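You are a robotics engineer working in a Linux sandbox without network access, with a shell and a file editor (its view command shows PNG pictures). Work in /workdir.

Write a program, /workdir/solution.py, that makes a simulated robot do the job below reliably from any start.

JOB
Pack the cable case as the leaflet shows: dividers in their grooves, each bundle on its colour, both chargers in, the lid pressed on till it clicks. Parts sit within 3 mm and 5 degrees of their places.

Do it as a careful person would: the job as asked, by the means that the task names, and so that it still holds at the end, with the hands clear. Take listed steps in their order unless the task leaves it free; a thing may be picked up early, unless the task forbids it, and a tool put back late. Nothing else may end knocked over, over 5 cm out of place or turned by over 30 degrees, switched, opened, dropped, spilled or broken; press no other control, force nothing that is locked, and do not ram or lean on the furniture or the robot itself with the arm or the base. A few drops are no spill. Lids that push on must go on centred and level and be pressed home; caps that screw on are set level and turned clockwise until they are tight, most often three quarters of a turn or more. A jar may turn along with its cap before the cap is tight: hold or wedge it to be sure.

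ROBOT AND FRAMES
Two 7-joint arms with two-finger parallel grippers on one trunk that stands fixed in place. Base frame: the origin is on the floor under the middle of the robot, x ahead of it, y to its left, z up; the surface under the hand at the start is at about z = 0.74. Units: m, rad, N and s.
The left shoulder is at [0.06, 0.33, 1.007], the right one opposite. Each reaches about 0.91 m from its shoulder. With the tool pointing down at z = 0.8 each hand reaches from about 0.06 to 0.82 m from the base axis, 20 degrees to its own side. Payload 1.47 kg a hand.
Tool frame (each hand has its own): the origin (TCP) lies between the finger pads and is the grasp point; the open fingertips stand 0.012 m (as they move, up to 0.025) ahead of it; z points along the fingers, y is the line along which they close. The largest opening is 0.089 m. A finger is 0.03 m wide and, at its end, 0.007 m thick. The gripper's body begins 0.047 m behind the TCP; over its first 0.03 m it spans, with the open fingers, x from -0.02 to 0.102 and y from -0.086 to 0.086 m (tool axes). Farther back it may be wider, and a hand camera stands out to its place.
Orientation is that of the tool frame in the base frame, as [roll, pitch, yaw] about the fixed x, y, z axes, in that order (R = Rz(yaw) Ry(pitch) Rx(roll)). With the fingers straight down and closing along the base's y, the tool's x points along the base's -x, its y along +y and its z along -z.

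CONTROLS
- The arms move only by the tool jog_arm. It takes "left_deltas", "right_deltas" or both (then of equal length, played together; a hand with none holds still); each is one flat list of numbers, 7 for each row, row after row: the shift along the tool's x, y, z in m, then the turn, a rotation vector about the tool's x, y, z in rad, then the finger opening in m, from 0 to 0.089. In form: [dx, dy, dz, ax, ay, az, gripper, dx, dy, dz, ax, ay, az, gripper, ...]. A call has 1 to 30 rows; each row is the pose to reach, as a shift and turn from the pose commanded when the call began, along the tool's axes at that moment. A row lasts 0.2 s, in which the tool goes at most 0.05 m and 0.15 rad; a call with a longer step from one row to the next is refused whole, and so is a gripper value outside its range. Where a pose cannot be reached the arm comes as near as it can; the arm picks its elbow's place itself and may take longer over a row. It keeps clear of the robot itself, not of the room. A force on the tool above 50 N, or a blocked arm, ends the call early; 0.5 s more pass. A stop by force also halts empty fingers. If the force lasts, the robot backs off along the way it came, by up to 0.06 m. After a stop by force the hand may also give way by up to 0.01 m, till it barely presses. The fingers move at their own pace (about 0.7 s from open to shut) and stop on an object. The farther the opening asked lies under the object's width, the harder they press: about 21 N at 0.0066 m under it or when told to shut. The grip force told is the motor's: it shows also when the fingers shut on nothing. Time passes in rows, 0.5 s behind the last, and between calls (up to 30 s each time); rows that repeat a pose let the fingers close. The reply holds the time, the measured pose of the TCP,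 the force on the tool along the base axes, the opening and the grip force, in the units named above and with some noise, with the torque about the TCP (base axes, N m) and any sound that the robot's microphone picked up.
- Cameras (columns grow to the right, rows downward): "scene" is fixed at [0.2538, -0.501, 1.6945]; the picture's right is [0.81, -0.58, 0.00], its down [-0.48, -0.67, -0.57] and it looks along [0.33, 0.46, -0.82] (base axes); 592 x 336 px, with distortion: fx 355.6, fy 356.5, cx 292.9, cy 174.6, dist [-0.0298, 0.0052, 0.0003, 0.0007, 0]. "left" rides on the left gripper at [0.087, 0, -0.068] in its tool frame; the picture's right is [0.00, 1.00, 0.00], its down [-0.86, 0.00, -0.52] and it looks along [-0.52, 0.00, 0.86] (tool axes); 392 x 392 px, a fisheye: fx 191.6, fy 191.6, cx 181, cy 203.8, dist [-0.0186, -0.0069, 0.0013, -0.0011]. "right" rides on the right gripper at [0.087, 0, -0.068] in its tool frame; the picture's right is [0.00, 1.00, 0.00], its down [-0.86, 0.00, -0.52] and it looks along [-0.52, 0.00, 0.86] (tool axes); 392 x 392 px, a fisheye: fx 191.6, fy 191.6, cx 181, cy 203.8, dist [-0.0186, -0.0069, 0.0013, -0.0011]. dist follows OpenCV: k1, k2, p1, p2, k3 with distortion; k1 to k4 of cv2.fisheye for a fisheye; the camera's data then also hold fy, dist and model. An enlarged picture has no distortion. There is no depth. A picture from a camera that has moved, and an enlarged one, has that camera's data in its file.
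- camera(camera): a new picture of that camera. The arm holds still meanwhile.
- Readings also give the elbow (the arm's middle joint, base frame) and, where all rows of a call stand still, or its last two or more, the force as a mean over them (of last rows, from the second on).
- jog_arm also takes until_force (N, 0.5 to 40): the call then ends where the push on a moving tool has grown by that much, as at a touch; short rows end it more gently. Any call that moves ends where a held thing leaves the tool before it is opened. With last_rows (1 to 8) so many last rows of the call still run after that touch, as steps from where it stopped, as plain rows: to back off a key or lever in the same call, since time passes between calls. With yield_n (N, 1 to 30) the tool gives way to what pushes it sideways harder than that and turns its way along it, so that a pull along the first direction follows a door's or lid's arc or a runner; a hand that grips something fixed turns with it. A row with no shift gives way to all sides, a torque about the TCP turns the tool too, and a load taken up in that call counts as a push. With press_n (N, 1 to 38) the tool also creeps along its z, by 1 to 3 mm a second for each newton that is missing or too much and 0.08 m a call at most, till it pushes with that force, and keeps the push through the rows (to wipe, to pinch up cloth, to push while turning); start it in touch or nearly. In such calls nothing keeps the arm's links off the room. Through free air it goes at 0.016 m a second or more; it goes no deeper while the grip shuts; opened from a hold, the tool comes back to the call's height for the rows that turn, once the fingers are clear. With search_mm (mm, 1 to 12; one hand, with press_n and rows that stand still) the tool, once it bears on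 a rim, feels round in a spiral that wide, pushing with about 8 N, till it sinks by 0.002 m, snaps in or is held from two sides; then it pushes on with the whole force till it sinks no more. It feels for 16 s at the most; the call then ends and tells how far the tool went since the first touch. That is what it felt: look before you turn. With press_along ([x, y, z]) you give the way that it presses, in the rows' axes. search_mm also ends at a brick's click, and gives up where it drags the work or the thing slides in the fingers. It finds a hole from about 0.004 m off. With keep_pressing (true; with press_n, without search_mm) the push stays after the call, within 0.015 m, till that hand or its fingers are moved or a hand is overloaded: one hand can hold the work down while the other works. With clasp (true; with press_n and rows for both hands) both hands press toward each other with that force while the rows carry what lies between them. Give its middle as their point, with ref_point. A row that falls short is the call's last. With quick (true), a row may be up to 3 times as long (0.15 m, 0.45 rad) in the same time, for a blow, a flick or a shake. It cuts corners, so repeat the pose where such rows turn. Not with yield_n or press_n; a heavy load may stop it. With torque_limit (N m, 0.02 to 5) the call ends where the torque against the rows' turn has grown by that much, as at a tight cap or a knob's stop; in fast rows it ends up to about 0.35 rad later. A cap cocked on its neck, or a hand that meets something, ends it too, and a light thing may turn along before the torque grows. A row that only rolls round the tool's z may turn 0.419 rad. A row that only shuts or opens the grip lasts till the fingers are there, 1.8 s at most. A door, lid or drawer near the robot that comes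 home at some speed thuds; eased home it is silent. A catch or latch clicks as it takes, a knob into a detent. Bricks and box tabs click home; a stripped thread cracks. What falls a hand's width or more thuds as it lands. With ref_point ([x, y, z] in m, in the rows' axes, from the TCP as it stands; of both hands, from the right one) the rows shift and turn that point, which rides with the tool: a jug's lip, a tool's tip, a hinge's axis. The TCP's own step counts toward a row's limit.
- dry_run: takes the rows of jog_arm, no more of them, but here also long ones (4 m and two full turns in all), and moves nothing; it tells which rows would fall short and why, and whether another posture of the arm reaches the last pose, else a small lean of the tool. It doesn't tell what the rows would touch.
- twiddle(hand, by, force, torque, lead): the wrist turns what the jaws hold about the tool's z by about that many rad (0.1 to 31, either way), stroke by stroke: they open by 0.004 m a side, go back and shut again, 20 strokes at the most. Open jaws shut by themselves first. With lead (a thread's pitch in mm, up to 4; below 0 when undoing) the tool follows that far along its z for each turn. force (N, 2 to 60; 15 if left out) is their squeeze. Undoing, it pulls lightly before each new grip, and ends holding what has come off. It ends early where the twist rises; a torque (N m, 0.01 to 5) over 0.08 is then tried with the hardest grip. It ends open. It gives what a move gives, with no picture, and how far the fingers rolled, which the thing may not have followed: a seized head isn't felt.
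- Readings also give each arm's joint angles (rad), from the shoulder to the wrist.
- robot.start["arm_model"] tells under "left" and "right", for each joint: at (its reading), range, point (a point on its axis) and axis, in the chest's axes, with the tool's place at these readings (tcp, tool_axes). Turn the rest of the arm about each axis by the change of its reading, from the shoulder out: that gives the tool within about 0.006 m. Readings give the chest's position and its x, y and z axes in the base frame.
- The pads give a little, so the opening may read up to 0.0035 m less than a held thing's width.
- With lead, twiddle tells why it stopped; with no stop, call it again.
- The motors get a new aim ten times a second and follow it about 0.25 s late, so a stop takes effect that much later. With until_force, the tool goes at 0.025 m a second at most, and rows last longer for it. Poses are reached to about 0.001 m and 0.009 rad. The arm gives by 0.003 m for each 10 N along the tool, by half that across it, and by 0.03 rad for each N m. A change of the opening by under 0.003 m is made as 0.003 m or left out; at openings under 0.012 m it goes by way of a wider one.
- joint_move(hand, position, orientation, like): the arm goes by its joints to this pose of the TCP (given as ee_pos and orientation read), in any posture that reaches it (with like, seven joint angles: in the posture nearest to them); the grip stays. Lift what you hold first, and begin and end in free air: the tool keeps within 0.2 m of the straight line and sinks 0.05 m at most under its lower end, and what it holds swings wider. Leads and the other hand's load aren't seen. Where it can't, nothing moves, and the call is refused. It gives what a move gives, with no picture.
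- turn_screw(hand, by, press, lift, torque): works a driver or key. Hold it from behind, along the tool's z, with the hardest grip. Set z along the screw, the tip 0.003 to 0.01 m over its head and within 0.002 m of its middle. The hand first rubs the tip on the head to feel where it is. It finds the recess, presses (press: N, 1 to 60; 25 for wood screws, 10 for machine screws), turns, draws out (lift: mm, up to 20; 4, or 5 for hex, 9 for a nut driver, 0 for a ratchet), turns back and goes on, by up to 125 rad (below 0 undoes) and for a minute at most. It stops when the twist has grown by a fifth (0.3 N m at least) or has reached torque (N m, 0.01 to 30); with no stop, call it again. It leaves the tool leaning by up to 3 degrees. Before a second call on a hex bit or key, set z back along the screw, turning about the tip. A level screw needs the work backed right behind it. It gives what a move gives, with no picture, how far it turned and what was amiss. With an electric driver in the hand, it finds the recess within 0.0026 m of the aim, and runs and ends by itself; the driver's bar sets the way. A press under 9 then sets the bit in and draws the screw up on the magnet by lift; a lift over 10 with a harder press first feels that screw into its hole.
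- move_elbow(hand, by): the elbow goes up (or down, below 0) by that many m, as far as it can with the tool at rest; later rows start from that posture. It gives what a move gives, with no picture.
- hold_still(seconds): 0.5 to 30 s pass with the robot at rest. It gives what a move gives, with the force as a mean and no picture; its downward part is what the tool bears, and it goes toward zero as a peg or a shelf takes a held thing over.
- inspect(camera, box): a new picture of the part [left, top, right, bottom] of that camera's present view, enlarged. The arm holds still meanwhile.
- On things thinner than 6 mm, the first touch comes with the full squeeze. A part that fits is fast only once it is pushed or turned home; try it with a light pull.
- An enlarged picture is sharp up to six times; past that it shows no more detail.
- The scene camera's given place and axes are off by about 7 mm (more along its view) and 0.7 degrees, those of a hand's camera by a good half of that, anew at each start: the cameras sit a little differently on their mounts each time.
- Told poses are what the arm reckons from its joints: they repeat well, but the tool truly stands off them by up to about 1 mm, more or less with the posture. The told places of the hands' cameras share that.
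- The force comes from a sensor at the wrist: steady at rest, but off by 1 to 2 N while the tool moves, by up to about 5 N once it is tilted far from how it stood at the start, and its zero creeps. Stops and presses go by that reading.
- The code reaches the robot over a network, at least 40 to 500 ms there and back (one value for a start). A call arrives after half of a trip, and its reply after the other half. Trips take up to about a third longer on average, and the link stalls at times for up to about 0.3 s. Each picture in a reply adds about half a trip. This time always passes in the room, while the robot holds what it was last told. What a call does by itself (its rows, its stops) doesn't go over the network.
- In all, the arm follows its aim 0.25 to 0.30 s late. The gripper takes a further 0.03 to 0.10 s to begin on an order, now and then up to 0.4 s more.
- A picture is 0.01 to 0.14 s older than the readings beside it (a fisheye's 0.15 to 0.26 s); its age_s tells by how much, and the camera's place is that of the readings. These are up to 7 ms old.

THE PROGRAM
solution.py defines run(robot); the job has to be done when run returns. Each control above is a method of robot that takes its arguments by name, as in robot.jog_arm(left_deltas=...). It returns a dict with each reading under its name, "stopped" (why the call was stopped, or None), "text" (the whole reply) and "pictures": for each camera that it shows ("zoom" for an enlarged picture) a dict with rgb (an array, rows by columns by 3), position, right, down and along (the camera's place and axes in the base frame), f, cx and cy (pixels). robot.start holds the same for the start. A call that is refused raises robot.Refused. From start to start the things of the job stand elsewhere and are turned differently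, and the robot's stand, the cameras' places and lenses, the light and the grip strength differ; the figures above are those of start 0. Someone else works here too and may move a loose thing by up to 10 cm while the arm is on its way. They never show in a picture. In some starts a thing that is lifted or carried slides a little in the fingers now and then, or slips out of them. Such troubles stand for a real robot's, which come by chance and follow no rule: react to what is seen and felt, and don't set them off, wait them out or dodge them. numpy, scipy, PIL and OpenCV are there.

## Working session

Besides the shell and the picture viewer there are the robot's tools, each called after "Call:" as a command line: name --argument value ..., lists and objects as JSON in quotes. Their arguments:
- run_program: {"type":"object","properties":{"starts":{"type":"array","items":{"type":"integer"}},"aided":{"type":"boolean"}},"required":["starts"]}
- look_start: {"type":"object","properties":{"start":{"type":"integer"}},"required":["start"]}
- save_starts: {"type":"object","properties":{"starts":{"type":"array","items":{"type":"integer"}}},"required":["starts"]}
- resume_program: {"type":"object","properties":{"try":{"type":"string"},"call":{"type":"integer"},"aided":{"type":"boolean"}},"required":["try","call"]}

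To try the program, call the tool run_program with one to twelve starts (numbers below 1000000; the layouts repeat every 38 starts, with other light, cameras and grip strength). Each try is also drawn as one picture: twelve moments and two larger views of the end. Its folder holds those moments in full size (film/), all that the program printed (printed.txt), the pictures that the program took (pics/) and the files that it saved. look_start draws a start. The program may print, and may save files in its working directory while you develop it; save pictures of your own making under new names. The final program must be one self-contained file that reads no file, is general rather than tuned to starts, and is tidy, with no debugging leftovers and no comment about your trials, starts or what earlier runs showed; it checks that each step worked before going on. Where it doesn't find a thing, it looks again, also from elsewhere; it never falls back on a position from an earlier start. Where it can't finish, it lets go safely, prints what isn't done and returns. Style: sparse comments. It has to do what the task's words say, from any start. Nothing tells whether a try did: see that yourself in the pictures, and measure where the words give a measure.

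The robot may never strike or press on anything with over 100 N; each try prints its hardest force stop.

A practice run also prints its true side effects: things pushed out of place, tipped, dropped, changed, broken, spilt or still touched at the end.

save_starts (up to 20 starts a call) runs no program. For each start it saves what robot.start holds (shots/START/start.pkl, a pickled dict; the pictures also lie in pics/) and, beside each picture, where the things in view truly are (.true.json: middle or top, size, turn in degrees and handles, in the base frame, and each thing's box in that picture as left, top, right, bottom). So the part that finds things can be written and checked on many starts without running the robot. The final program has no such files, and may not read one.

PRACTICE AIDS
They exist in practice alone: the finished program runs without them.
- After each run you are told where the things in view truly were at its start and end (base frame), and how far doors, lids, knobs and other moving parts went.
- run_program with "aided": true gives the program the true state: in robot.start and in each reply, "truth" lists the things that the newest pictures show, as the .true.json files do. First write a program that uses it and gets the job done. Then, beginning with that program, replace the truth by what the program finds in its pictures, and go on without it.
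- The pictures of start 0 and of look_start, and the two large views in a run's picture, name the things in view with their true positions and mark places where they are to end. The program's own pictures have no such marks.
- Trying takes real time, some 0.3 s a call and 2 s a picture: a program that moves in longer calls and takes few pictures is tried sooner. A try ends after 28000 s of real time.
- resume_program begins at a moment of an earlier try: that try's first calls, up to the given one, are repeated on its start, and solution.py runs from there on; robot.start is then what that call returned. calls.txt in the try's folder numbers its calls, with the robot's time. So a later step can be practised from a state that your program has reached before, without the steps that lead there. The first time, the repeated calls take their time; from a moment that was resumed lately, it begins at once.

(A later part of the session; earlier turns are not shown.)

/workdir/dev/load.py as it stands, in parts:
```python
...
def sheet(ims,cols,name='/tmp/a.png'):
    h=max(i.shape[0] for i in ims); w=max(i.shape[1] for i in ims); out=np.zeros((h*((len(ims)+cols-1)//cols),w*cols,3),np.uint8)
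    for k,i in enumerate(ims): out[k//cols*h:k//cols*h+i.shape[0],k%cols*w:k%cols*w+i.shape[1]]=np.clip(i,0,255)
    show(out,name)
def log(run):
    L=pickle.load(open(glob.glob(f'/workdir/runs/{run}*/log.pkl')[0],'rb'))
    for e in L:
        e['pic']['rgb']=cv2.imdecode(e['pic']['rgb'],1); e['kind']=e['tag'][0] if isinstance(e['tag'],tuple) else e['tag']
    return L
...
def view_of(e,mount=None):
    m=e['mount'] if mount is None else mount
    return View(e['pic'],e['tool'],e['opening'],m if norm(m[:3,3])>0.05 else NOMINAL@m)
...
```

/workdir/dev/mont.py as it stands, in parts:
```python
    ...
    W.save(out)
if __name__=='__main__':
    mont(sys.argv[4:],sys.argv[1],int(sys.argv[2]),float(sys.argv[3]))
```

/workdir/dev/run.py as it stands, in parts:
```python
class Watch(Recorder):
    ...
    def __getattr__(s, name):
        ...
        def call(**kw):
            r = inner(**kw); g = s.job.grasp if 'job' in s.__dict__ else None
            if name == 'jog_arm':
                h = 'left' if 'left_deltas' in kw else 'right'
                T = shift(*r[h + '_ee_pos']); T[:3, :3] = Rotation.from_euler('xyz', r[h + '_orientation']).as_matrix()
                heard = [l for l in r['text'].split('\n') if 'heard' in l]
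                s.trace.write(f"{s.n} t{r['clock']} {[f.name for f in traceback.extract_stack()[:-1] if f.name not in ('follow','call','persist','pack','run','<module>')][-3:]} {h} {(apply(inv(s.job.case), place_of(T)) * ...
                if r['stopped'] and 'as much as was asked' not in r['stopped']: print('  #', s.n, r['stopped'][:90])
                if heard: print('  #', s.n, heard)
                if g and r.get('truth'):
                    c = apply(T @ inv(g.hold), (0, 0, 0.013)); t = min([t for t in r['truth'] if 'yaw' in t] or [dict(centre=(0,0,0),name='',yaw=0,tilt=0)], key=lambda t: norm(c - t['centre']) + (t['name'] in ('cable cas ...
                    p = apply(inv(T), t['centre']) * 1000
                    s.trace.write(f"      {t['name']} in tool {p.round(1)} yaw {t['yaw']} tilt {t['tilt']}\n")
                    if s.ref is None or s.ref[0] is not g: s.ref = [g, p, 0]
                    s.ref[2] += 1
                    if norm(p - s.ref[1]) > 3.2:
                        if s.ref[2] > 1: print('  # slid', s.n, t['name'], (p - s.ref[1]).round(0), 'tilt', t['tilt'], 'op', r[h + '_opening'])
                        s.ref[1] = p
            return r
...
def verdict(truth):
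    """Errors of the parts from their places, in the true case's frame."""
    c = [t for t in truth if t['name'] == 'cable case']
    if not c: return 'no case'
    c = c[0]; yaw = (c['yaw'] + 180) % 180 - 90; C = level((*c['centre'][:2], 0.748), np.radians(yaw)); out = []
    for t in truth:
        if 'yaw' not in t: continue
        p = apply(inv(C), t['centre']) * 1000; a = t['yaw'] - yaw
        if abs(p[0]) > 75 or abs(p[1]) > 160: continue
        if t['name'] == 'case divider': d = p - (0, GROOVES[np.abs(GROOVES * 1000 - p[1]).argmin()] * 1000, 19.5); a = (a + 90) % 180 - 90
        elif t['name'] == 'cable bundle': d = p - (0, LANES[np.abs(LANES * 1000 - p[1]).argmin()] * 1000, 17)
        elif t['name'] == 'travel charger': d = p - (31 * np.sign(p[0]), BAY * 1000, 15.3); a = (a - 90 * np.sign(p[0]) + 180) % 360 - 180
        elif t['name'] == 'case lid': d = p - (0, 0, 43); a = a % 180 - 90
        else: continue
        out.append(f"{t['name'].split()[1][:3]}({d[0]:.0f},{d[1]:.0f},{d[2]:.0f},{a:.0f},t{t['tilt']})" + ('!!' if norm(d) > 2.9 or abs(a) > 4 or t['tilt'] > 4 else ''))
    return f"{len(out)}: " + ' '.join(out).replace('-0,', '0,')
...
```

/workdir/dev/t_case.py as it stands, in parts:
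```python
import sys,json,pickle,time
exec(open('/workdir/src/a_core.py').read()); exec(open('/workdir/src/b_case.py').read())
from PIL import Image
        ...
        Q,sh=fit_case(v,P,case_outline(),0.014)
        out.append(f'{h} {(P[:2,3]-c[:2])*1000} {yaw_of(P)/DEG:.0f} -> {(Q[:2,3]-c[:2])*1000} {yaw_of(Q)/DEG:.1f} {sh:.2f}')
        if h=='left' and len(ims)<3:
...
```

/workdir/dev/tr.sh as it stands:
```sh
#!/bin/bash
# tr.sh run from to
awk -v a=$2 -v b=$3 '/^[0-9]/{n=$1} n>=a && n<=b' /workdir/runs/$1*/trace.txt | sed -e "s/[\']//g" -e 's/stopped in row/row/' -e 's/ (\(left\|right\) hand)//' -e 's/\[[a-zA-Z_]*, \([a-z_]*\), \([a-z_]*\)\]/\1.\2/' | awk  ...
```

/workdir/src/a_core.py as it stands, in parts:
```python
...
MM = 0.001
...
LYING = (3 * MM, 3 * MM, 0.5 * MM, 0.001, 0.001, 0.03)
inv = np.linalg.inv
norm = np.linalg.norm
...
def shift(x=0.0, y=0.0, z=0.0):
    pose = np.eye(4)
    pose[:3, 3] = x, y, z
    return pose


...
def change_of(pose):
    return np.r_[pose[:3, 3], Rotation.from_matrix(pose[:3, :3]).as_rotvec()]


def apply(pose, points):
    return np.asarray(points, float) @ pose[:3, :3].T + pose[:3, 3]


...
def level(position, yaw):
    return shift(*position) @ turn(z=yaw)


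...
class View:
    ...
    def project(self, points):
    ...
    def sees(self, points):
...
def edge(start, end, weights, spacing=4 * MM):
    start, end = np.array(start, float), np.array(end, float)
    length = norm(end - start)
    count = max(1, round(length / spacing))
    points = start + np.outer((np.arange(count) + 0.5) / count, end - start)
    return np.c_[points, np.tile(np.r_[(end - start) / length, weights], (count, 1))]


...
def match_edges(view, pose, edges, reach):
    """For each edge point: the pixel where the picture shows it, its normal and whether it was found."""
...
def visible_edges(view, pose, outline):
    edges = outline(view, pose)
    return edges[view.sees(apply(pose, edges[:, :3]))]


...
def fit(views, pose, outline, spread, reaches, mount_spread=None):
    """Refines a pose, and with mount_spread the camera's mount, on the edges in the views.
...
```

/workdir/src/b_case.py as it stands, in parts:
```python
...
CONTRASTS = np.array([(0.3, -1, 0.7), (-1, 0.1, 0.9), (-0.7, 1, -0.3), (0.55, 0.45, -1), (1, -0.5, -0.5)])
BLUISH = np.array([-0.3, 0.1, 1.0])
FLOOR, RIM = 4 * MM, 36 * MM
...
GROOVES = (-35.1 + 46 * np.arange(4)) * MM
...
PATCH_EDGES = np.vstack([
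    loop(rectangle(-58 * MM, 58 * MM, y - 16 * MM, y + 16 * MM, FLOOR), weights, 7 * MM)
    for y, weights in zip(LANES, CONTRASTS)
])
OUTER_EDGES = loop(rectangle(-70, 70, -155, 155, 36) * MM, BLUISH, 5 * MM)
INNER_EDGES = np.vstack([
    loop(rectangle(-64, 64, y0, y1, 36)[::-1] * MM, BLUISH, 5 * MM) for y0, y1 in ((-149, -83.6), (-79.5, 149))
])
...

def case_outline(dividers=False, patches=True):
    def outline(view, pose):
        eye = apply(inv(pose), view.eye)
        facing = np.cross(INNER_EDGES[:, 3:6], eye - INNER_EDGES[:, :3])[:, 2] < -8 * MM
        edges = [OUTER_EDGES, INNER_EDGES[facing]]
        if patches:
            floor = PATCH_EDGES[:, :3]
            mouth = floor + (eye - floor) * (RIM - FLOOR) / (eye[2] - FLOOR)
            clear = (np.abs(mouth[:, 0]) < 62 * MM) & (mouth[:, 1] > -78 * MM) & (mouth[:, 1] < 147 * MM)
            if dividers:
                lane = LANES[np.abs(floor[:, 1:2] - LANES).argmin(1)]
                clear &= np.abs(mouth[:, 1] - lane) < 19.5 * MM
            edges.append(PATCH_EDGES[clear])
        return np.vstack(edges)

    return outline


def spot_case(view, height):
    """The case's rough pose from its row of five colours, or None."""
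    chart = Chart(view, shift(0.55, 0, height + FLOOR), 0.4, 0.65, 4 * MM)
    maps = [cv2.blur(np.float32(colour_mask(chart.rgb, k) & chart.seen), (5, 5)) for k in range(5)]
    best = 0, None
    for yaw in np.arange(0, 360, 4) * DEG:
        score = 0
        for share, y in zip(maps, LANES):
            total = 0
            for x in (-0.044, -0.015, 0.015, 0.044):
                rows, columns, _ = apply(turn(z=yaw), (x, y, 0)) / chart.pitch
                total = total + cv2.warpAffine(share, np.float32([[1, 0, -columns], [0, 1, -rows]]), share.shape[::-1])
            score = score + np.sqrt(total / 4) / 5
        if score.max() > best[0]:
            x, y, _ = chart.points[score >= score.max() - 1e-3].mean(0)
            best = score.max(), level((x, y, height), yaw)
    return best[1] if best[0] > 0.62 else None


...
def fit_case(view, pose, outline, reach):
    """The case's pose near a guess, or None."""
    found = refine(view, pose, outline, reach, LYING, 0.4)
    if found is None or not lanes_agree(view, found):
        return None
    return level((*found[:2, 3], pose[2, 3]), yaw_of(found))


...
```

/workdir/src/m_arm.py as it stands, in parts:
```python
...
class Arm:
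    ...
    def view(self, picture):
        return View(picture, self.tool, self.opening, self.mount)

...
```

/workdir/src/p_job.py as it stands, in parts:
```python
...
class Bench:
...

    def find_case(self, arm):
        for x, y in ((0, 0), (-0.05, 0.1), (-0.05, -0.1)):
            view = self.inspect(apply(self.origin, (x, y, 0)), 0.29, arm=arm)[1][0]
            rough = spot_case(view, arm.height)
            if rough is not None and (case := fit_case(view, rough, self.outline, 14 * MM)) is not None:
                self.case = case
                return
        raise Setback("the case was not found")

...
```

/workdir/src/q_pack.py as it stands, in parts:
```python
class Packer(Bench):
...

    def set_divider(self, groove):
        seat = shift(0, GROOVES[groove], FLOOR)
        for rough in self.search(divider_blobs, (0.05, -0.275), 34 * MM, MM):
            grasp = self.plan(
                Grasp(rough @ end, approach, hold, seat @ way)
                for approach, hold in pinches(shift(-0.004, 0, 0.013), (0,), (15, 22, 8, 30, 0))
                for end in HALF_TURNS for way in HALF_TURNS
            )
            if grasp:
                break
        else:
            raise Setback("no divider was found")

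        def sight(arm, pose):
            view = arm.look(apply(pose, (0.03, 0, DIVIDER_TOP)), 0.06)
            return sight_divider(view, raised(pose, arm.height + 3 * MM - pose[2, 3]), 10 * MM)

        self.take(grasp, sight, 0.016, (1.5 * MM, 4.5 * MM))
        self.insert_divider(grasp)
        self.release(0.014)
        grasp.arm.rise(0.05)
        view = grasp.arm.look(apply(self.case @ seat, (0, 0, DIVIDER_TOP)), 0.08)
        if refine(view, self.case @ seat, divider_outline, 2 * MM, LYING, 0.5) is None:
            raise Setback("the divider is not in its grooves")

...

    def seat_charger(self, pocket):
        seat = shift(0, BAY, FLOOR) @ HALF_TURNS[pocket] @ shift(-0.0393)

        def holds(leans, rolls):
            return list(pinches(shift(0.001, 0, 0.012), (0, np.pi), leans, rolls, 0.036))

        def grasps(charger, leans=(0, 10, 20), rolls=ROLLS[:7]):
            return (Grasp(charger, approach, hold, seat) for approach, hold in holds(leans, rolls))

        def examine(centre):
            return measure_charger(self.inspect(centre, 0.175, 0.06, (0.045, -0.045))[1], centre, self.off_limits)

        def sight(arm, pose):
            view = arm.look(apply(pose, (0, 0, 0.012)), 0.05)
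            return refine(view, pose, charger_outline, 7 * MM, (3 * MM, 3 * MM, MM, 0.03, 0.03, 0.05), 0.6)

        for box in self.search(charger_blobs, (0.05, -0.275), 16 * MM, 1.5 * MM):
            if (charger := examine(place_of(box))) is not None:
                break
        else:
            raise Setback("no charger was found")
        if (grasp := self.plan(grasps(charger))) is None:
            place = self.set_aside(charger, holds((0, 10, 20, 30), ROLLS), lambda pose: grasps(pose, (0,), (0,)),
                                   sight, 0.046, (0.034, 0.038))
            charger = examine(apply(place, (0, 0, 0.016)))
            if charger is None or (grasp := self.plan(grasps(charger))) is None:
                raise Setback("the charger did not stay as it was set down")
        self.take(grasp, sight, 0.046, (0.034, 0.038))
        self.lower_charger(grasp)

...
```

View /tmp/a.png

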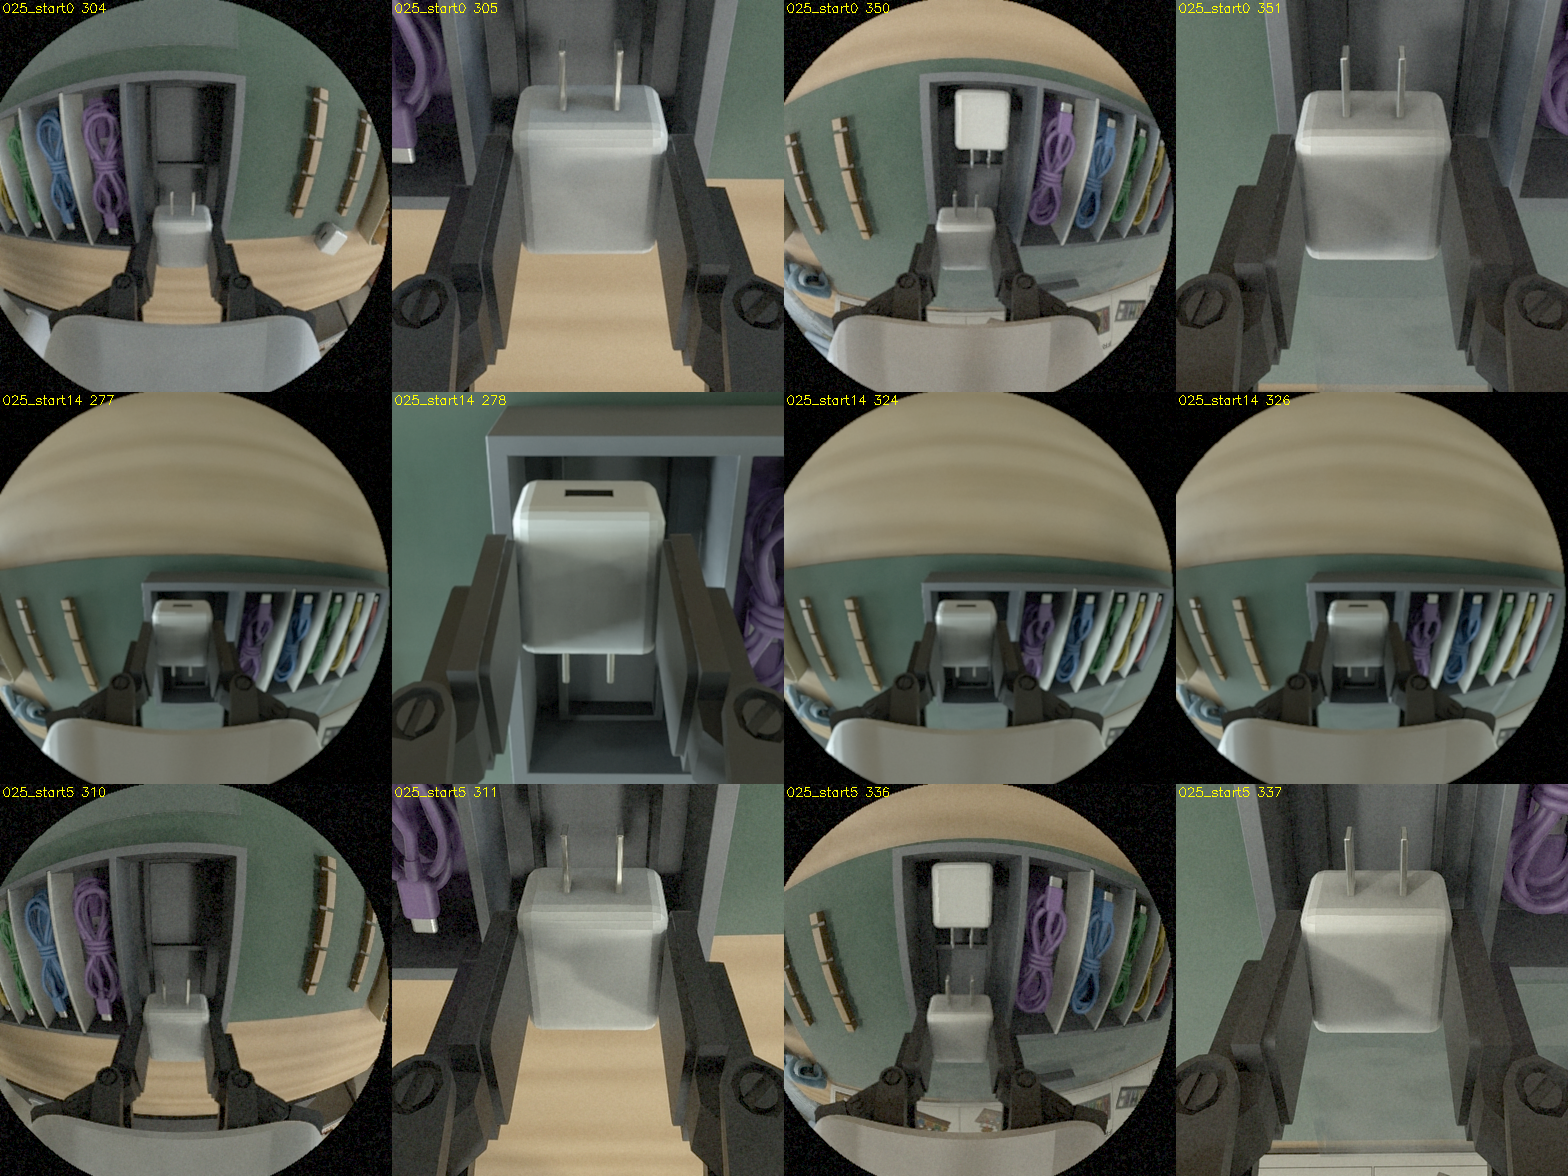

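```bash
cd /workdir && dev/tr.sh 025_start5 338 346 | cut -c1-170;  dev/tr.sh 025_start14 279 300 | cut -c1-170; dev/tr.sh 025_start14 328 337 | cut -c1-170; dev/tr.sh 025_start0 363 376 | cut -c1-170
```

```text
338 t560.1 lower_charger.move right [ 38.8 -116.8 75.4] F[0.1, -0.6, 0.1] el-0.29,0.3 op0.036 g28.3 | charger [ 7.6 0.4 24.2] yaw 88.0 tilt 0
339 t561.8 lower_charger.feel right [ 38.8 -116.7 61.1] F[0.0, -0.7, 0.1] el-0.29,0.3 op0.036 g27.7 | charger [ 7.6 0.3 24.9] yaw 88.0 tilt 0
340 t562.8 probe.move right [ 38.6 -116.5 59.9] F[0.1, -0.6, 0.0] el-0.29,0.3 op0.036 g27.0 | charger [ 7.4 0.1 24.7] yaw 88.0 tilt 0
341 t566.5 probe.feel right [ 39. -116.6 42.9] F[0.1, -0.9, 0.1] el-0.29,0.3 op0.036 g27.9 | charger [ 7.8 0.2 24.7] yaw 88.0 tilt 0 | probe 1
342 t568.3 lower_charger.feel right [ 39.1 -116.1 40.3] F[0.5, -0.5, 0.7] el-0.29,0.3 op0.036 g27.8 row 6: TOUCH | charger [ 7.8 -0.3 24.1] yaw 88.0 tilt 0
343 t569.2 lower_charger.grip right [ 39.1 -116.1 40.3] F[0.2, -0.7, 0.7] el-0.29,0.3 op0.036 g27.9 | charger [ 7.8 -0.3 24.1] yaw 88.0 tilt 0
344 t570.6 lower_charger.grip right [ 39. -116.1 40.3] F[0.1, -0.6, 0.7] el-0.29,0.3 op0.036 g11.5 | charger [ 7.7 -0.4 25.1] yaw 88.0 tilt 0
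345 t571.6 lower_charger.grip right [ 39. -116.1 40.4] F[0.1, -0.6, 0.5] el-0.29,0.3 op0.036 g26.5 | charger [ 7.7 -0.4 25.2] yaw 88.0 tilt 0
346 t573.1 lower_charger.grip right [ 39. -116.1 40.4] F[0.2, -0.7, 0.6] el-0.29,0.3 op0.0373 g0.0 | charger [ 7.7 -0.4 25.2] yaw 88.0 tilt 0

279 t494.2 lower_charger.move right [ -33.8 -117.1 78. ] F[0.2, 0.2, -0.4] el-0.28,0.5 op0.0361 g27.7 | charger [-6.6 -0.1 27. ] yaw -90.0 tilt 1
280 t496.1 lower_charger.feel right [ -33.6 -117.3 63.3] F[0.0, 0.2, -0.5] el-0.28,0.5 op0.0361 g28.0 | charger [-6.3 0.1 26.3] yaw -90.0 tilt 1
281 t497.2 probe.move right [ -34.2 -116.3 62.7] F[-0.3, 0.2, -0.1] el-0.28,0.5 op0.0361 g27.6 | charger [-6.9 0.1 26.6] yaw -90.0 tilt 1
282 t499.7 probe.feel right [ -33.9 -116. 54.3] F[0.2, 1.0, 0.0] el-0.28,0.5 op0.0361 g28.1 row 9: TOUCH | charger [-6.5 -0.2 26.3] yaw -90.0 tilt 1
283 t501.0 probe.move right [ -33.9 -116.3 62.6] F[-0.1, 0.1, -0.5] el-0.28,0.5 op0.0361 g28.3 | charger [-6.6 0.1 26.6] yaw -90.0 tilt 1
284 t504.0 probe.feel right [ -33.3 -115.3 53.2] F[0.0, 0.5, 0.6] el-0.28,0.5 op0.0361 g28.0 row 11: TOUCH | charger [-7.1 0.1 27.1] yaw -90.0 tilt 1
285 t505.5 probe.move right [ -33.7 -117.1 62.4] F[-0.1, 0.3, -0.5] el-0.28,0.5 op0.0361 g28.4 | charger [-6.4 -0.1 26.4] yaw -90.0 tilt 1
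286 t508.0 probe.feel right [ -34.3 -116.7 54. ] F[0.1, 0.7, -0.4] el-0.28,0.5 op0.0361 g27.9 row 9: TOUCH | charger [-7. 0.5 26.9] yaw -90.0 tilt 1
287 t509.3 probe.move right [ -32.8 -116.6 62.9] F[-0.1, 0.2, -0.5] el-0.28,0.5 op0.0361 g27.7 | charger [-6.5 0.4 26.9] yaw -90.0 tilt 1
288 t512.4 probe.feel right [ -32.9 -116.7 53. ] F[0.1, 0.3, 0.2] el-0.28,0.5 op0.0361 g28.0 row 12: TOUCH | charger [-6.6 0.5 27. ] yaw -90.0 tilt 1
289 t513.9 probe.move right [ -34.7 -116.5 62.8] F[-0.2, 0.1, -0.6] el-0.28,0.5 op0.0361 g27.6 | charger [-6.4 0.3 26.8] yaw -90.0 tilt 1
290 t516.6 probe.feel right [ -34.4 -116.4 53.3] F[-0.2, 0.1, 0.3] el-0.28,0.5 op0.0361 g27.4 row 10: TOUCH | charger [-7.2 0.2 27.2] yaw -90.0 tilt 1
291 t518.1 probe.move right [ -33.2 -115.3 62.7] F[0.0, 0.2, -0.5] el-0.28,0.5 op0.0361 g28.1 | charger [-6.9 0.1 26.6] yaw -90.0 tilt 1
292 t521.1 probe.feel right [ -32.8 -115.6 53.1] F[-0.2, 0.3, 0.2] el-0.28,0.5 op0.0361 g27.7 row 11: TOUCH | charger [-7.5 0.4 26.9] yaw -90.0 tilt 1
293 t522.8 probe.move right [ -34.7 -117.1 62.7] F[-0.1, 0.1, -0.6] el-0.28,0.5 op0.0361 g27.2 | charger [-6.5 -0.1 26.7] yaw -90.0 tilt 1
294 t525.4 probe.feel right [ -34.4 -116.9 53.3] F[0.2, 1.2, -0.5] el-0.28,0.5 op0.0361 g27.6 row 10: TOUCH | charger [-7. 0.7 26.2] yaw -90.0 tilt 1
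295 t527.0 probe.move right [ -33.1 -117.7 63. ] F[-0.1, 0.3, -0.4] el-0.28,0.5 op0.0361 g27.9 | charger [-6.9 0.5 26.9] yaw -90.0 tilt 1
296 t529.9 probe.feel right [ -32.6 -117.1 53.2] F[0.0, 0.6, 0.5] el-0.28,0.5 op0.0361 g27.3 row 11: TOUCH | charger [-6.5 -0.1 27.2] yaw -90.0 tilt 1
297 t531.4 probe.move right [ -34.8 -115.5 61.9] F[-0.1, 0.3, -0.6] el-0.28,0.5 op0.0361 g27.2 | charger [-6.5 0.3 26.9] yaw -90.0 tilt 1
298 t534.4 probe.feel right [ -34. -115.3 53.1] F[0.0, 0.3, 0.3] el-0.28,0.5 op0.0361 g27.4 row 10: TOUCH | charger [-6.8 0.1 27. ] yaw -90.0 tilt 1
299 t535.9 probe.move right [ -34.4 -115.3 62.6] F[-0.1, 0.2, -0.7] el-0.28,0.5 op0.0361 g27.8 | charger [-7.1 0.1 26.5] yaw -90.0 tilt 1

328 t591.2 lower_charger.move right [ -33.9 -116.2 77.6] F[0.0, 0.0, -0.6] el-0.28,0.5 op0.0361 g28.0 | charger [-6.5 -0.3 25.6] yaw -90.0 tilt 0
329 t593.1 lower_charger.feel right [ -33.9 -116.4 62.7] F[0.0, 0.0, -0.7] el-0.28,0.5 op0.0361 g28.0 | charger [-6.5 -0.1 25.7] yaw -90.0 tilt 0
330 t594.2 probe.move right [ -33.3 -116.7 61.7] F[0.0, 0.1, -0.5] el-0.28,0.5 op0.0361 g27.8 | charger [-6.9 0.2 25.6] yaw -90.0 tilt 0
331 t597.4 probe.feel right [ -33. -116.3 50.4] F[0.2, 0.2, 0.3] el-0.28,0.5 op0.0361 g27.7 row 13: TOUCH | charger [-6.5 -0.2 25.4] yaw -90.0 tilt 0
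332 t598.9 probe.move right [ -33.4 -116.4 61.6] F[0.0, 0.1, -0.7] el-0.28,0.5 op0.0361 g27.6 | charger [-6.1 -0.1 26.6] yaw -90.0 tilt 0
333 t602.8 probe.feel right [ -33.8 -115.9 43.9] F[0.2, 0.5, -0.7] el-0.28,0.5 op0.0361 g27.8 | charger [-6.4 -0.6 25.9] yaw -90.0 tilt 0 | probe 2
334 t604.5 lower_charger.feel right [ -34.1 -115.9 42.7] F[0.1, 0.0, 0.5] el-0.28,0.5 op0.0361 g28.1 row 5: TOUCH | charger [-6.7 -0.6 25.6] yaw -90.0 tilt 0
335 t605.4 lower_charger.grip right [ -34.1 -115.9 42.7] F[0.2, 0.2, 0.2] el-0.28,0.5 op0.0361 g28.4 | charger [-6.7 0.4 25.6] yaw -90.0 tilt 0
336 t606.9 lower_charger.grip right [ -34.1 -115.9 42.7] F[0.1, 0.1, -0.2] el-0.28,0.5 op0.0376 g0.1 | charger [-6.9 0.4 26.6] yaw -90.0 tilt 0
337 t609.4 rise.move right [ -33.3 -115.9 58.7] F[0.0, 0.2, -0.3] el-0.28,0.5 op0.0384 g0.1 

363 t651.2 probe.feel right [ 37.7 -115.9 59.9] F[0.4, 0.3, 0.2] el-0.31,0.4 op0.036 g20.8 row 3: TOUCH | charger [ 8.4 0.5 25.1] yaw 90.0 tilt 1
364 t652.3 probe.move right [ 39.4 -115.9 59.9] F[0.4, -0.4, -0.4] el-0.31,0.4 op0.036 g20.5 | charger [ 9.1 0.6 25.1] yaw 90.0 tilt 1
365 t654.1 probe.feel right [ 39.6 -115.2 58.5] F[0.7, 0.2, -0.1] el-0.31,0.4 op0.036 g21.2 row 5: TOUCH | charger [ 8.3 0.9 24.7] yaw 90.0 tilt 1
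366 t655.3 probe.move right [ 37.5 -117.5 60.5] F[0.9, 0.7, 0.9] el-0.31,0.4 op0.036 g21.0 | charger [ 8.2 1.1 25.7] yaw 90.0 tilt 0
367 t656.6 probe.feel right [ 37.5 -117.6 60.5] F[0.5, 0.2, 0.5] el-0.31,0.4 op0.036 g20.6 row 3: TOUCH | charger [ 8.2 1.3 25.7] yaw 90.0 tilt 1
368 t657.8 probe.move right [ 39.6 -117.8 60.5] F[0.4, 0.4, -0.3] el-0.31,0.4 op0.036 g21.1 | charger [ 8.3 1.5 24.7] yaw 90.0 tilt 1
369 t659.1 probe.feel right [ 39.7 -117.9 60.5] F[0.6, 0.0, -0.1] el-0.31,0.4 op0.036 g20.9 row 3: TOUCH | charger [ 8.4 0.6 24.7] yaw 90.0 tilt 1
370 t660.2 probe.move right [ 37.9 -115.3 60.2] F[0.6, 0.0, -0.3] el-0.31,0.4 op0.036 g20.8 | charger [ 8.6 0.9 25.4] yaw 90.0 tilt 1
371 t662.8 probe.feel right [ 37.7 -115. 52.6] F[1.1, 1.9, 0.4] el-0.31,0.4 op0.036 g20.6 row 9: TOUCH | charger [ 8.4 0.6 24.8] yaw 90.0 tilt 1
372 t664.2 probe.move right [ 38.3 -115.9 60.7] F[0.8, -0.1, -0.1] el-0.31,0.4 op0.036 g20.6 | charger [ 8. 1.5 24.9] yaw 90.0 tilt 1
374 t670.4 travel.move right [ -4.8 -180. 116.7] F[0.6, 0.0, -0.3] el-0.30,-0.1 op0.036 g20.9 
375 t675.5 travel.move right [ -66.6 -275.5 117.1] F[1.0, -0.1, -0.2] el-0.33,-0.3 op0.036 g21.2 
376 t679.0 travel.move right [ -88.3 -307.7 66.6] F[0.6, -0.1, -0.5] el-0.33,-0.3 op0.036 g21.0 
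```

```bash
cd /workdir && cat > /tmp/t2.py <<'E'
exec(open('/workdir/dev/load.py').read())
def true_case(e):
    c=[t for t in e['truth'] or [] if t['name']=='cable case']
    return level((*c[0]['centre'][:2],e['height']),np.radians((c[0]['yaw']+180)%180-90)) if c else None
if __name__=='__main__':
  for r in ('025_start0','025_start14','025_start5'):
    L=log(r); out=[]
    for e in L:
        if 'hover' in e['stack'] and 'find_case' not in e['stack']:
            T=true_case(e); st=e['stack']; o=case_outline(patches=False) if 'set_divider' not in st else case_outline(dividers=True)
            if T is None: continue
            f=fit_case(view_of(e),e['case'],o,6*MM)
            out.append(f"{e['n']}{st[-4][:1]+st[-4][6:8]}"+(str((change_of(inv(T)@f)[[0,1,5]]*(1000,1000,57.3)).round(1)) if f is not None else 'None'))
    print(r,' '.join(out))
E
python3 /tmp/t2.py
```

```text
025_start0 54i_d[ 0.9 -0.9  0. ] 76i_d[ 1.6 -0.6 -0.3] 99i_d[ 1.7 -1.3  0.6] 122i_d[ 0.6 -0.7  0.4] 151lbu[-1.   0.7 -0.6] 179lbu[-0.6  0.  -0.4] 202lbu[-0.6  0.2 -0.5] 252lbu[ 0.6 -0.8 -0.1] 277lbu[-0.2 -0.2 -0.5] 304lch[ 0.4 -1.5 -0.3] 350lch[  1.3 -10.6  -0.2] 407lch[  1.1 -10.1  -0.4] 464lch[  0.6 -10.6   0.4] 522lch[  0.9 -10.9   0.5]
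025_start14 55i_d[ 0.8 -0.3  0.1] 78i_d[ 1.  -0.3  0.1] 101i_d[0.3 0.3 0. ] 123i_d[0.6 0.6 0. ] 149lbu[-0.   0.5 -0.1] 177lbu[ 0.   0.7 -0. ] 200lbu[-0.3  0.1 -0.3] 227lbu[-0.   0.2 -0.2] 250lbu[ 0.2  0.2 -0.3] 277lch[ 0.8 -9.1 -0.4] 324lch[ 0.6 -0.5 -0.2] 326lch[ 0.5 -0.6 -0.2]
025_start5 55i_d[-0.2 -0.2  0. ] 82i_d[ 0.2  0.1 -0.1] 107i_d[ 0.4 -0.5  0.5] 130i_d[-0.8  0.3  0.3] 159lbu[0.4 1.4 0.5] 186lbu[ 0.6  2.1 -0.2] 213lbu[-0.   1.8  0.4] 237lbu[-0.2  0.2  0.3] 267lbu[-0.4  0.7  0.4] 310lch[0.2 0.2 0.2] 336lch[-0.   0.5 -0.1] 364cli[-0.6 -0.1 -0.1]
```

```bash
cd /workdir && python3 - <<'E'
s=open('src/b_case.py').read()
a=s.index('def case_outline'); b=s.index('def spot_case')
s=s[:a]+'''def case_outline(grooves=(), patches=True):
    """The edges of the case with dividers in these grooves."""
    def outline(view, pose):
        eye = apply(inv(pose), view.eye)
        facing = np.cross(INNER_EDGES[:, 3:6], eye - INNER_EDGES[:, :3])[:, 2] < -8 * MM
        edges = [OUTER_EDGES, INNER_EDGES[facing]]
        for y in GROOVES[list(grooves)]:
            far = np.sign(y - eye[1])
            edges.append(edge(*[(x * far, y + 1.6 * MM * far, RIM - MM) for x in (0.06, -0.06)], WHITISH, 5 * MM))
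        if patches:
            floor = PATCH_EDGES[:, :3]
            mouth = floor + (eye - floor) * (RIM - FLOOR) / (eye[2] - FLOOR)
            clear = (np.abs(mouth[:, 0]) < 62 * MM) & (mouth[:, 1] > -78 * MM) & (mouth[:, 1] < 147 * MM)
            for y in GROOVES[list(grooves)]:
                clear &= (floor[:, 1] - y) * (mouth[:, 1] - y) > 3.5 * MM * np.abs(floor[:, 1] - y)
            edges.append(PATCH_EDGES[clear])
        return np.vstack(edges)

    return outline


'''+s[b:]
s=s.replace("BLUISH = np.array([-0.3, 0.1, 1.0])","BLUISH, WHITISH = np.array([(-0.3, 0.1, 1.0), (0.4, 0.2, 0.5)])")
open('src/b_case.py','w').write(s)
E
cat > /tmp/t3.py <<'E'
exec(open('/tmp/t2.py').read().split("if __name__")[0])
def filled(e,T):
    return [k for k in range(4) if any(t['name']=='case divider' and norm(apply(inv(T),t['centre'])-(0,GROOVES[k],0.0195))<0.004 for t in e['truth'])]
ims=[]
for r in ('025_start0','025_start14','025_start5'):
    L=log(r); out=[]
    for e in L:
        if 'hover' in e['stack'] and 'find_case' not in e['stack']:
            T=true_case(e); st=e['stack']
            if T is None: continue
            o=case_outline(filled(e,T),'set_divider' in st); v=view_of(e)
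            f=fit_case(v,e['case'],o,6*MM); sh=fit([v],f,o,LYING,[0.8*MM])[2] if f is not None else 0
            out.append(f"{e['n']}{st[-4][:1]+st[-4][6:8]}"+(str((change_of(inv(T)@f)[[0,1,5]]*(1000,1000,57.3)).round(1)) if f is not None else 'None')+f'{sh:.2f}')
            if (r,e['n']) in (('025_start0',350),('025_start14',277),('025_start5',186),('025_start0',99)):
                im=cv2.resize(lit(e['pic']['rgb'],0.6),None,fx=2,fy=2,interpolation=cv2.INTER_CUBIC)
                E=visible_edges(v,f,o); px,nn,fd=match_edges(v,f,E,MM); uv=v.project(apply(f,E[:,:3]))
                ok=fd&(norm(px-uv,axis=1)<0.7)
                for u,k in zip(uv,ok): cv2.circle(im,tuple(((u+.5)*2-.5).round().astype(int)),1,(0,255,0) if k else (255,0,0),-1)
                ims.append(im[:560])
    print(r,' '.join(out))
sheet(ims,2)
E
python3 /tmp/t3.py
```

```text
Traceback (most recent call last):
ValueError: not enough values to unpack (expected 2, got 0)

During handling of the above exception, another exception occurred:

Traceback (most recent call last):
  File "/tmp/t3.py", line 16, in <module>
    E=visible_edges(v,f,o); px,nn,fd=match_edges(v,f,E,MM); uv=v.project(apply(f,E[:,:3]))
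  File "/workdir/src/a_core.py", line 279, in visible_edges
    edges = outline(view, pose)
  File "/workdir/src/b_case.py", line 37, in outline
    eye = apply(inv(pose), view.eye)
                ~~~^^^^^^
numpy.linalg.LinAlgError: 0-dimensional array given. Array must be at least two-dimensional
```

View /tmp/a.png

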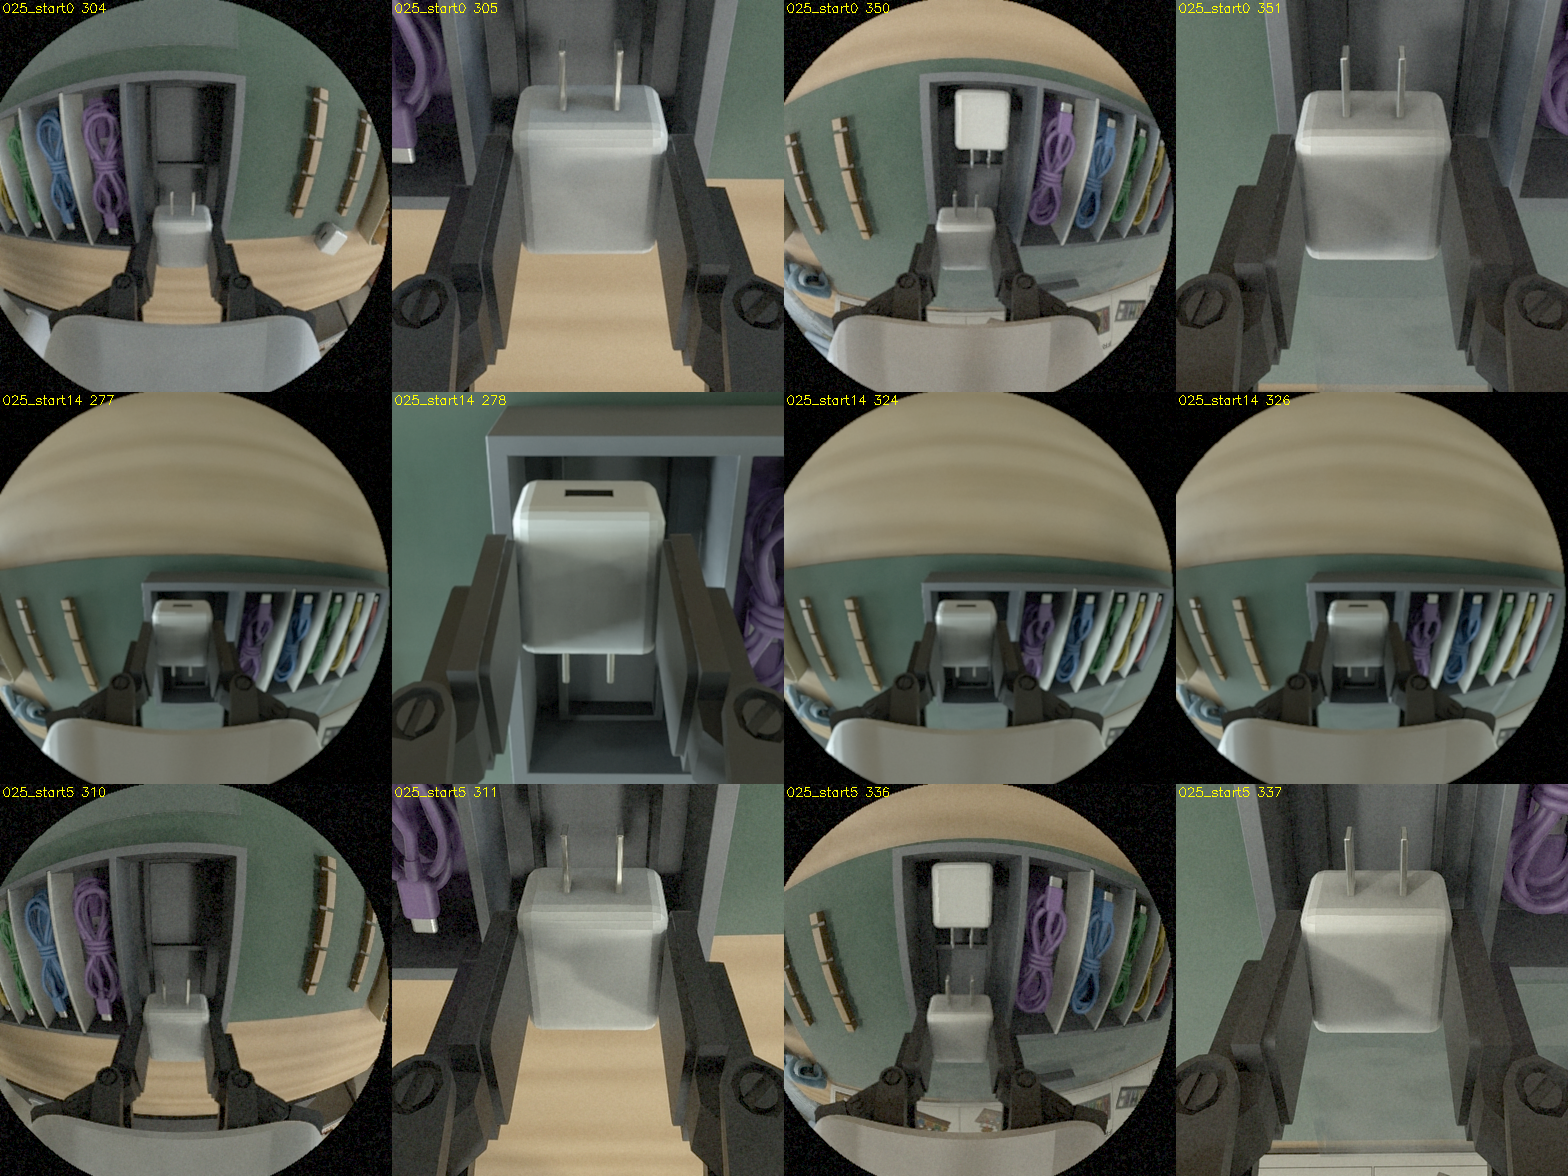

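```bash
cd /workdir && cat > /tmp/t3.py <<'E'
exec(open('/tmp/t2.py').read().split("if __name__")[0])
def filled(e,T):
    return [k for k in range(4) if any(t['name']=='case divider' and norm(apply(inv(T),t['centre'])-(0,GROOVES[k],0.0195))<0.004 for t in e['truth'])]
ims=[]; rng=np.random.default_rng(0)
for r in ('025_start0','025_start14','025_start5'):
    L=log(r); out=[]
    for e in L:
        st=e['stack']
        if ('hover' in st or 'search' in st) and e['n']<360:
            T=true_case(e)
            if T is None: continue
            o=case_outline(filled(e,T),'set_divider' in st); v=view_of(e)
            f=fit_case(v,T@shift(*rng.uniform(-3,3,2)*MM),o,6*MM); sh=fit([v],f,o,LYING,[0.8*MM])[2] if f is not None else 0
            out.append(f"{e['n']}{'S' if 'search' in st else 'h'}"+(str((change_of(inv(T)@f)[[0,1,5]]*(1000,1000,57.3)).round(1)) if f is not None else 'None')+f'{sh:.2f}')
            if (r,e['n']) in (('025_start0',350),('025_start14',277),('025_start0',318),('025_start5',186)):
                f=T if f is None else f
                im=cv2.resize(lit(e['pic']['rgb'],0.6),None,fx=2,fy=2,interpolation=cv2.INTER_CUBIC)
                E=visible_edges(v,f,o); px,nn,fd=match_edges(v,f,E,MM); uv=v.project(apply(f,E[:,:3]))
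                ok=fd&(norm(px-uv,axis=1)<0.7)
                for u,k in zip(uv,ok): cv2.circle(im,tuple(((u+.5)*2-.5).round().astype(int)),1,(0,255,0) if k else (255,0,0),-1)
                ims.append(im[:500])
    print(r,' '.join(out).replace('  ',' '))
sheet(ims,2)
E
python3 /tmp/t3.py
```

```text
025_start0 46S[-0.3 -0.6 0.1]0.77 54h[ 0.9 -1.  0. ]0.83 66S[ 0.5 -0.7 -0.2]0.81 76h[ 1.6 -0.4 -0.3]0.84 89S[ 0.6 -0.5 0.6]0.72 99h[ 1.7 -1.  0.6]0.87 112S[-0.5 0.6 0.5]0.68 122h[ 0.6 -0.6 0.4]0.81 139SNone0.00 151h[-1.  0.8 -0.6]0.88 162SNone0.00 179h[-0.6 -0. -0.4]0.86 189S[ 0.5 -3.8 -0.4]0.68 202h[-0.6 0.1 -0.4]0.85 213S[ 0.7 -3.1 -0.3]0.65 252h[ 0.5 -0.9 -0.1]0.83 264S[ 0.1 -3.3 -0.4]0.63 277h[-0.2 -0. -0.5]0.76 289S[-0.5 0.8 -0.1]0.64 304h[ 0.6 -1. -0.4]0.70 318S[ 0.3 -3.2 -0.1]0.55 332S[ 0.6 0.8 -0.1]0.61 334S[-0.2 -2.1 -0.2]0.69 350h[ 1.2 -1.2 -0.1]0.59
025_start14 45S[-1. -0.9 0.2]0.71 55h[ 0.8 -0.1 0.1]0.79 68S[ 0.4 -2. -0. ]0.70 78h[ 1. -0.3 0.1]0.80 91S[-0.5 -1.2 -0. ]0.66 101h[0.3 0.4 0. ]0.80 114S[-0.2 -0.8 0.1]0.64 123h[0.6 0.7 0. ]0.77 137SNone0.00 149h[-0.  0.6 -0.1]0.76 160SNone0.00 177h[ 0. -0. 0.]0.65 187S[ 0.6 -4. -0.1]0.62 200h[-0.1 -0.6 -0.1]0.78 211S[ 1. -3.5 -0.2]0.62 227h[-0.  0.3 -0.2]0.80 238S[ 0.6 -4.3 -0.4]0.60 250h[ 0.2 0.2 -0.3]0.77 263S[-0.2 1.5 -0.1]0.57 277h[ 0.6 0.3 -0.4]0.71 310S[-0.2 1.3 -0.1]0.56 324h[ 0.3 1.1 -0.2]0.73 326h[ 0.2 1. -0.2]0.72 342S[ 0.1 0.7 -0. ]0.55
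025_start5 47S[-0.3 -0.1 -0.1]0.86 55h[-0.2 -0.3 0. ]0.87 72S[-0. -0.5 -0.2]0.89 82h[ 0.2 0.3 -0.1]0.83 97S[ 0.6 -1.  0.4]0.86 107h[ 0.5 -0.3 0.5]0.88 120S[-1.2 -0.2 0.6]0.83 130h[-0.8 0.4 0.3]0.80 147SNone0.00 159h[0.4 1.5 0.5]0.61 170SNone0.00 186h[ 0.6 1.8 -0.2]0.63 196S[ 1.1 -4.6 0.5]0.57 213h[-0.  0.9 0.4]0.57 223S[ 0.7 -4.6 0.3]0.52 237h[-0.2 0.8 0.3]0.64 251S[ 0.3 -4.7 0.2]0.53 267h[-0.4 0.7 0.4]0.69 295S[ 0.1 -0.4 0.3]0.64 310h[0.3 0.4 0.1]0.77 322S[-1.  0.1 0.3]0.71 336h[-0.1 0.7 0. ]0.70 352S[-0.2 1.  0. ]0.76
```

View /tmp/a.png

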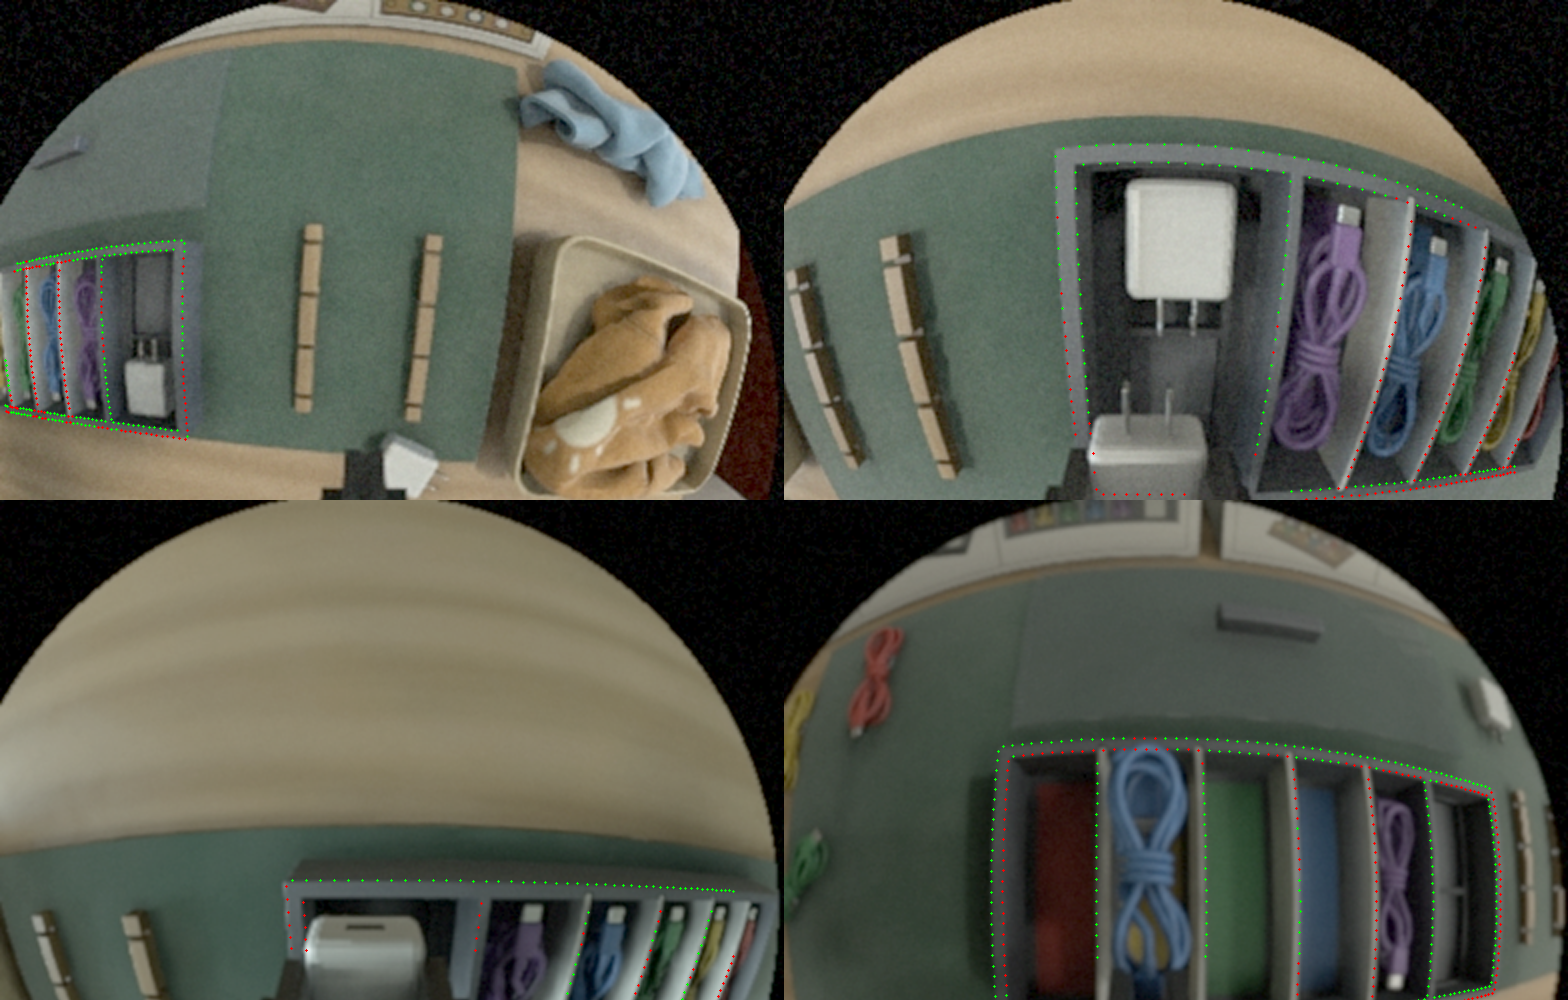

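```bash
cd /workdir && cat > /tmp/t4.py <<'E'
exec(open('/tmp/t3.py').read().split("ims=[]")[0])
rows=[]
for r in ('025_start0','025_start14','025_start5'):
    L=log(r)
    for e in L:
        st=e['stack']
        if 'hover' in st and 'set_divider' not in st and 'seat_charger' not in st:
            T=true_case(e)
            if T is None: continue
            v=view_of(e); f=fit([v],T,case_outline((),False),LYING,np.array([2,1,.8])*MM)[0]
            eye=apply(inv(f),v.eye)
            for y in GROOVES:
                far=np.sign(y-eye[1]); E=edge(*[(x * far, y + 1.6 * MM * far, RIM - MM) for x in (0.06, -0.06)], WHITISH, 5 * MM)
                E=E[v.sees(apply(f,E[:,:3]))]
                if len(E)<8: continue
                px,nn,fd=match_edges(v,f,E,2*MM); uv=v.project(apply(f,E[:,:3])); d=v.project(apply(f,E[:,:3]+(0,far*MM,0)))-uv
                if fd.sum()>5: rows.append(((y-eye[1])/(eye[2]-RIM),np.median((((px-uv)*nn).sum(1)/(d*nn).sum(1))[fd])))
rows=np.array(rows); a=np.abs(rows[:,0])
for lo,hi in((0,.2),(.2,.4),(.4,.6),(.6,.9),(.9,2)):
    m=(a>lo)&(a<=hi); print(lo,hi,m.sum(),np.median(rows[m,1]).round(2),rows[m,1].std().round(2))
E
python3 /tmp/t4.py
```

```text
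0 0.2 28 0.55 0.46
0.2 0.4 5 0.33 0.53
0.4 0.6 18 0.76 0.48
0.6 0.9 9 1.19 0.58
0.9 2 3 2.35 0.64
```

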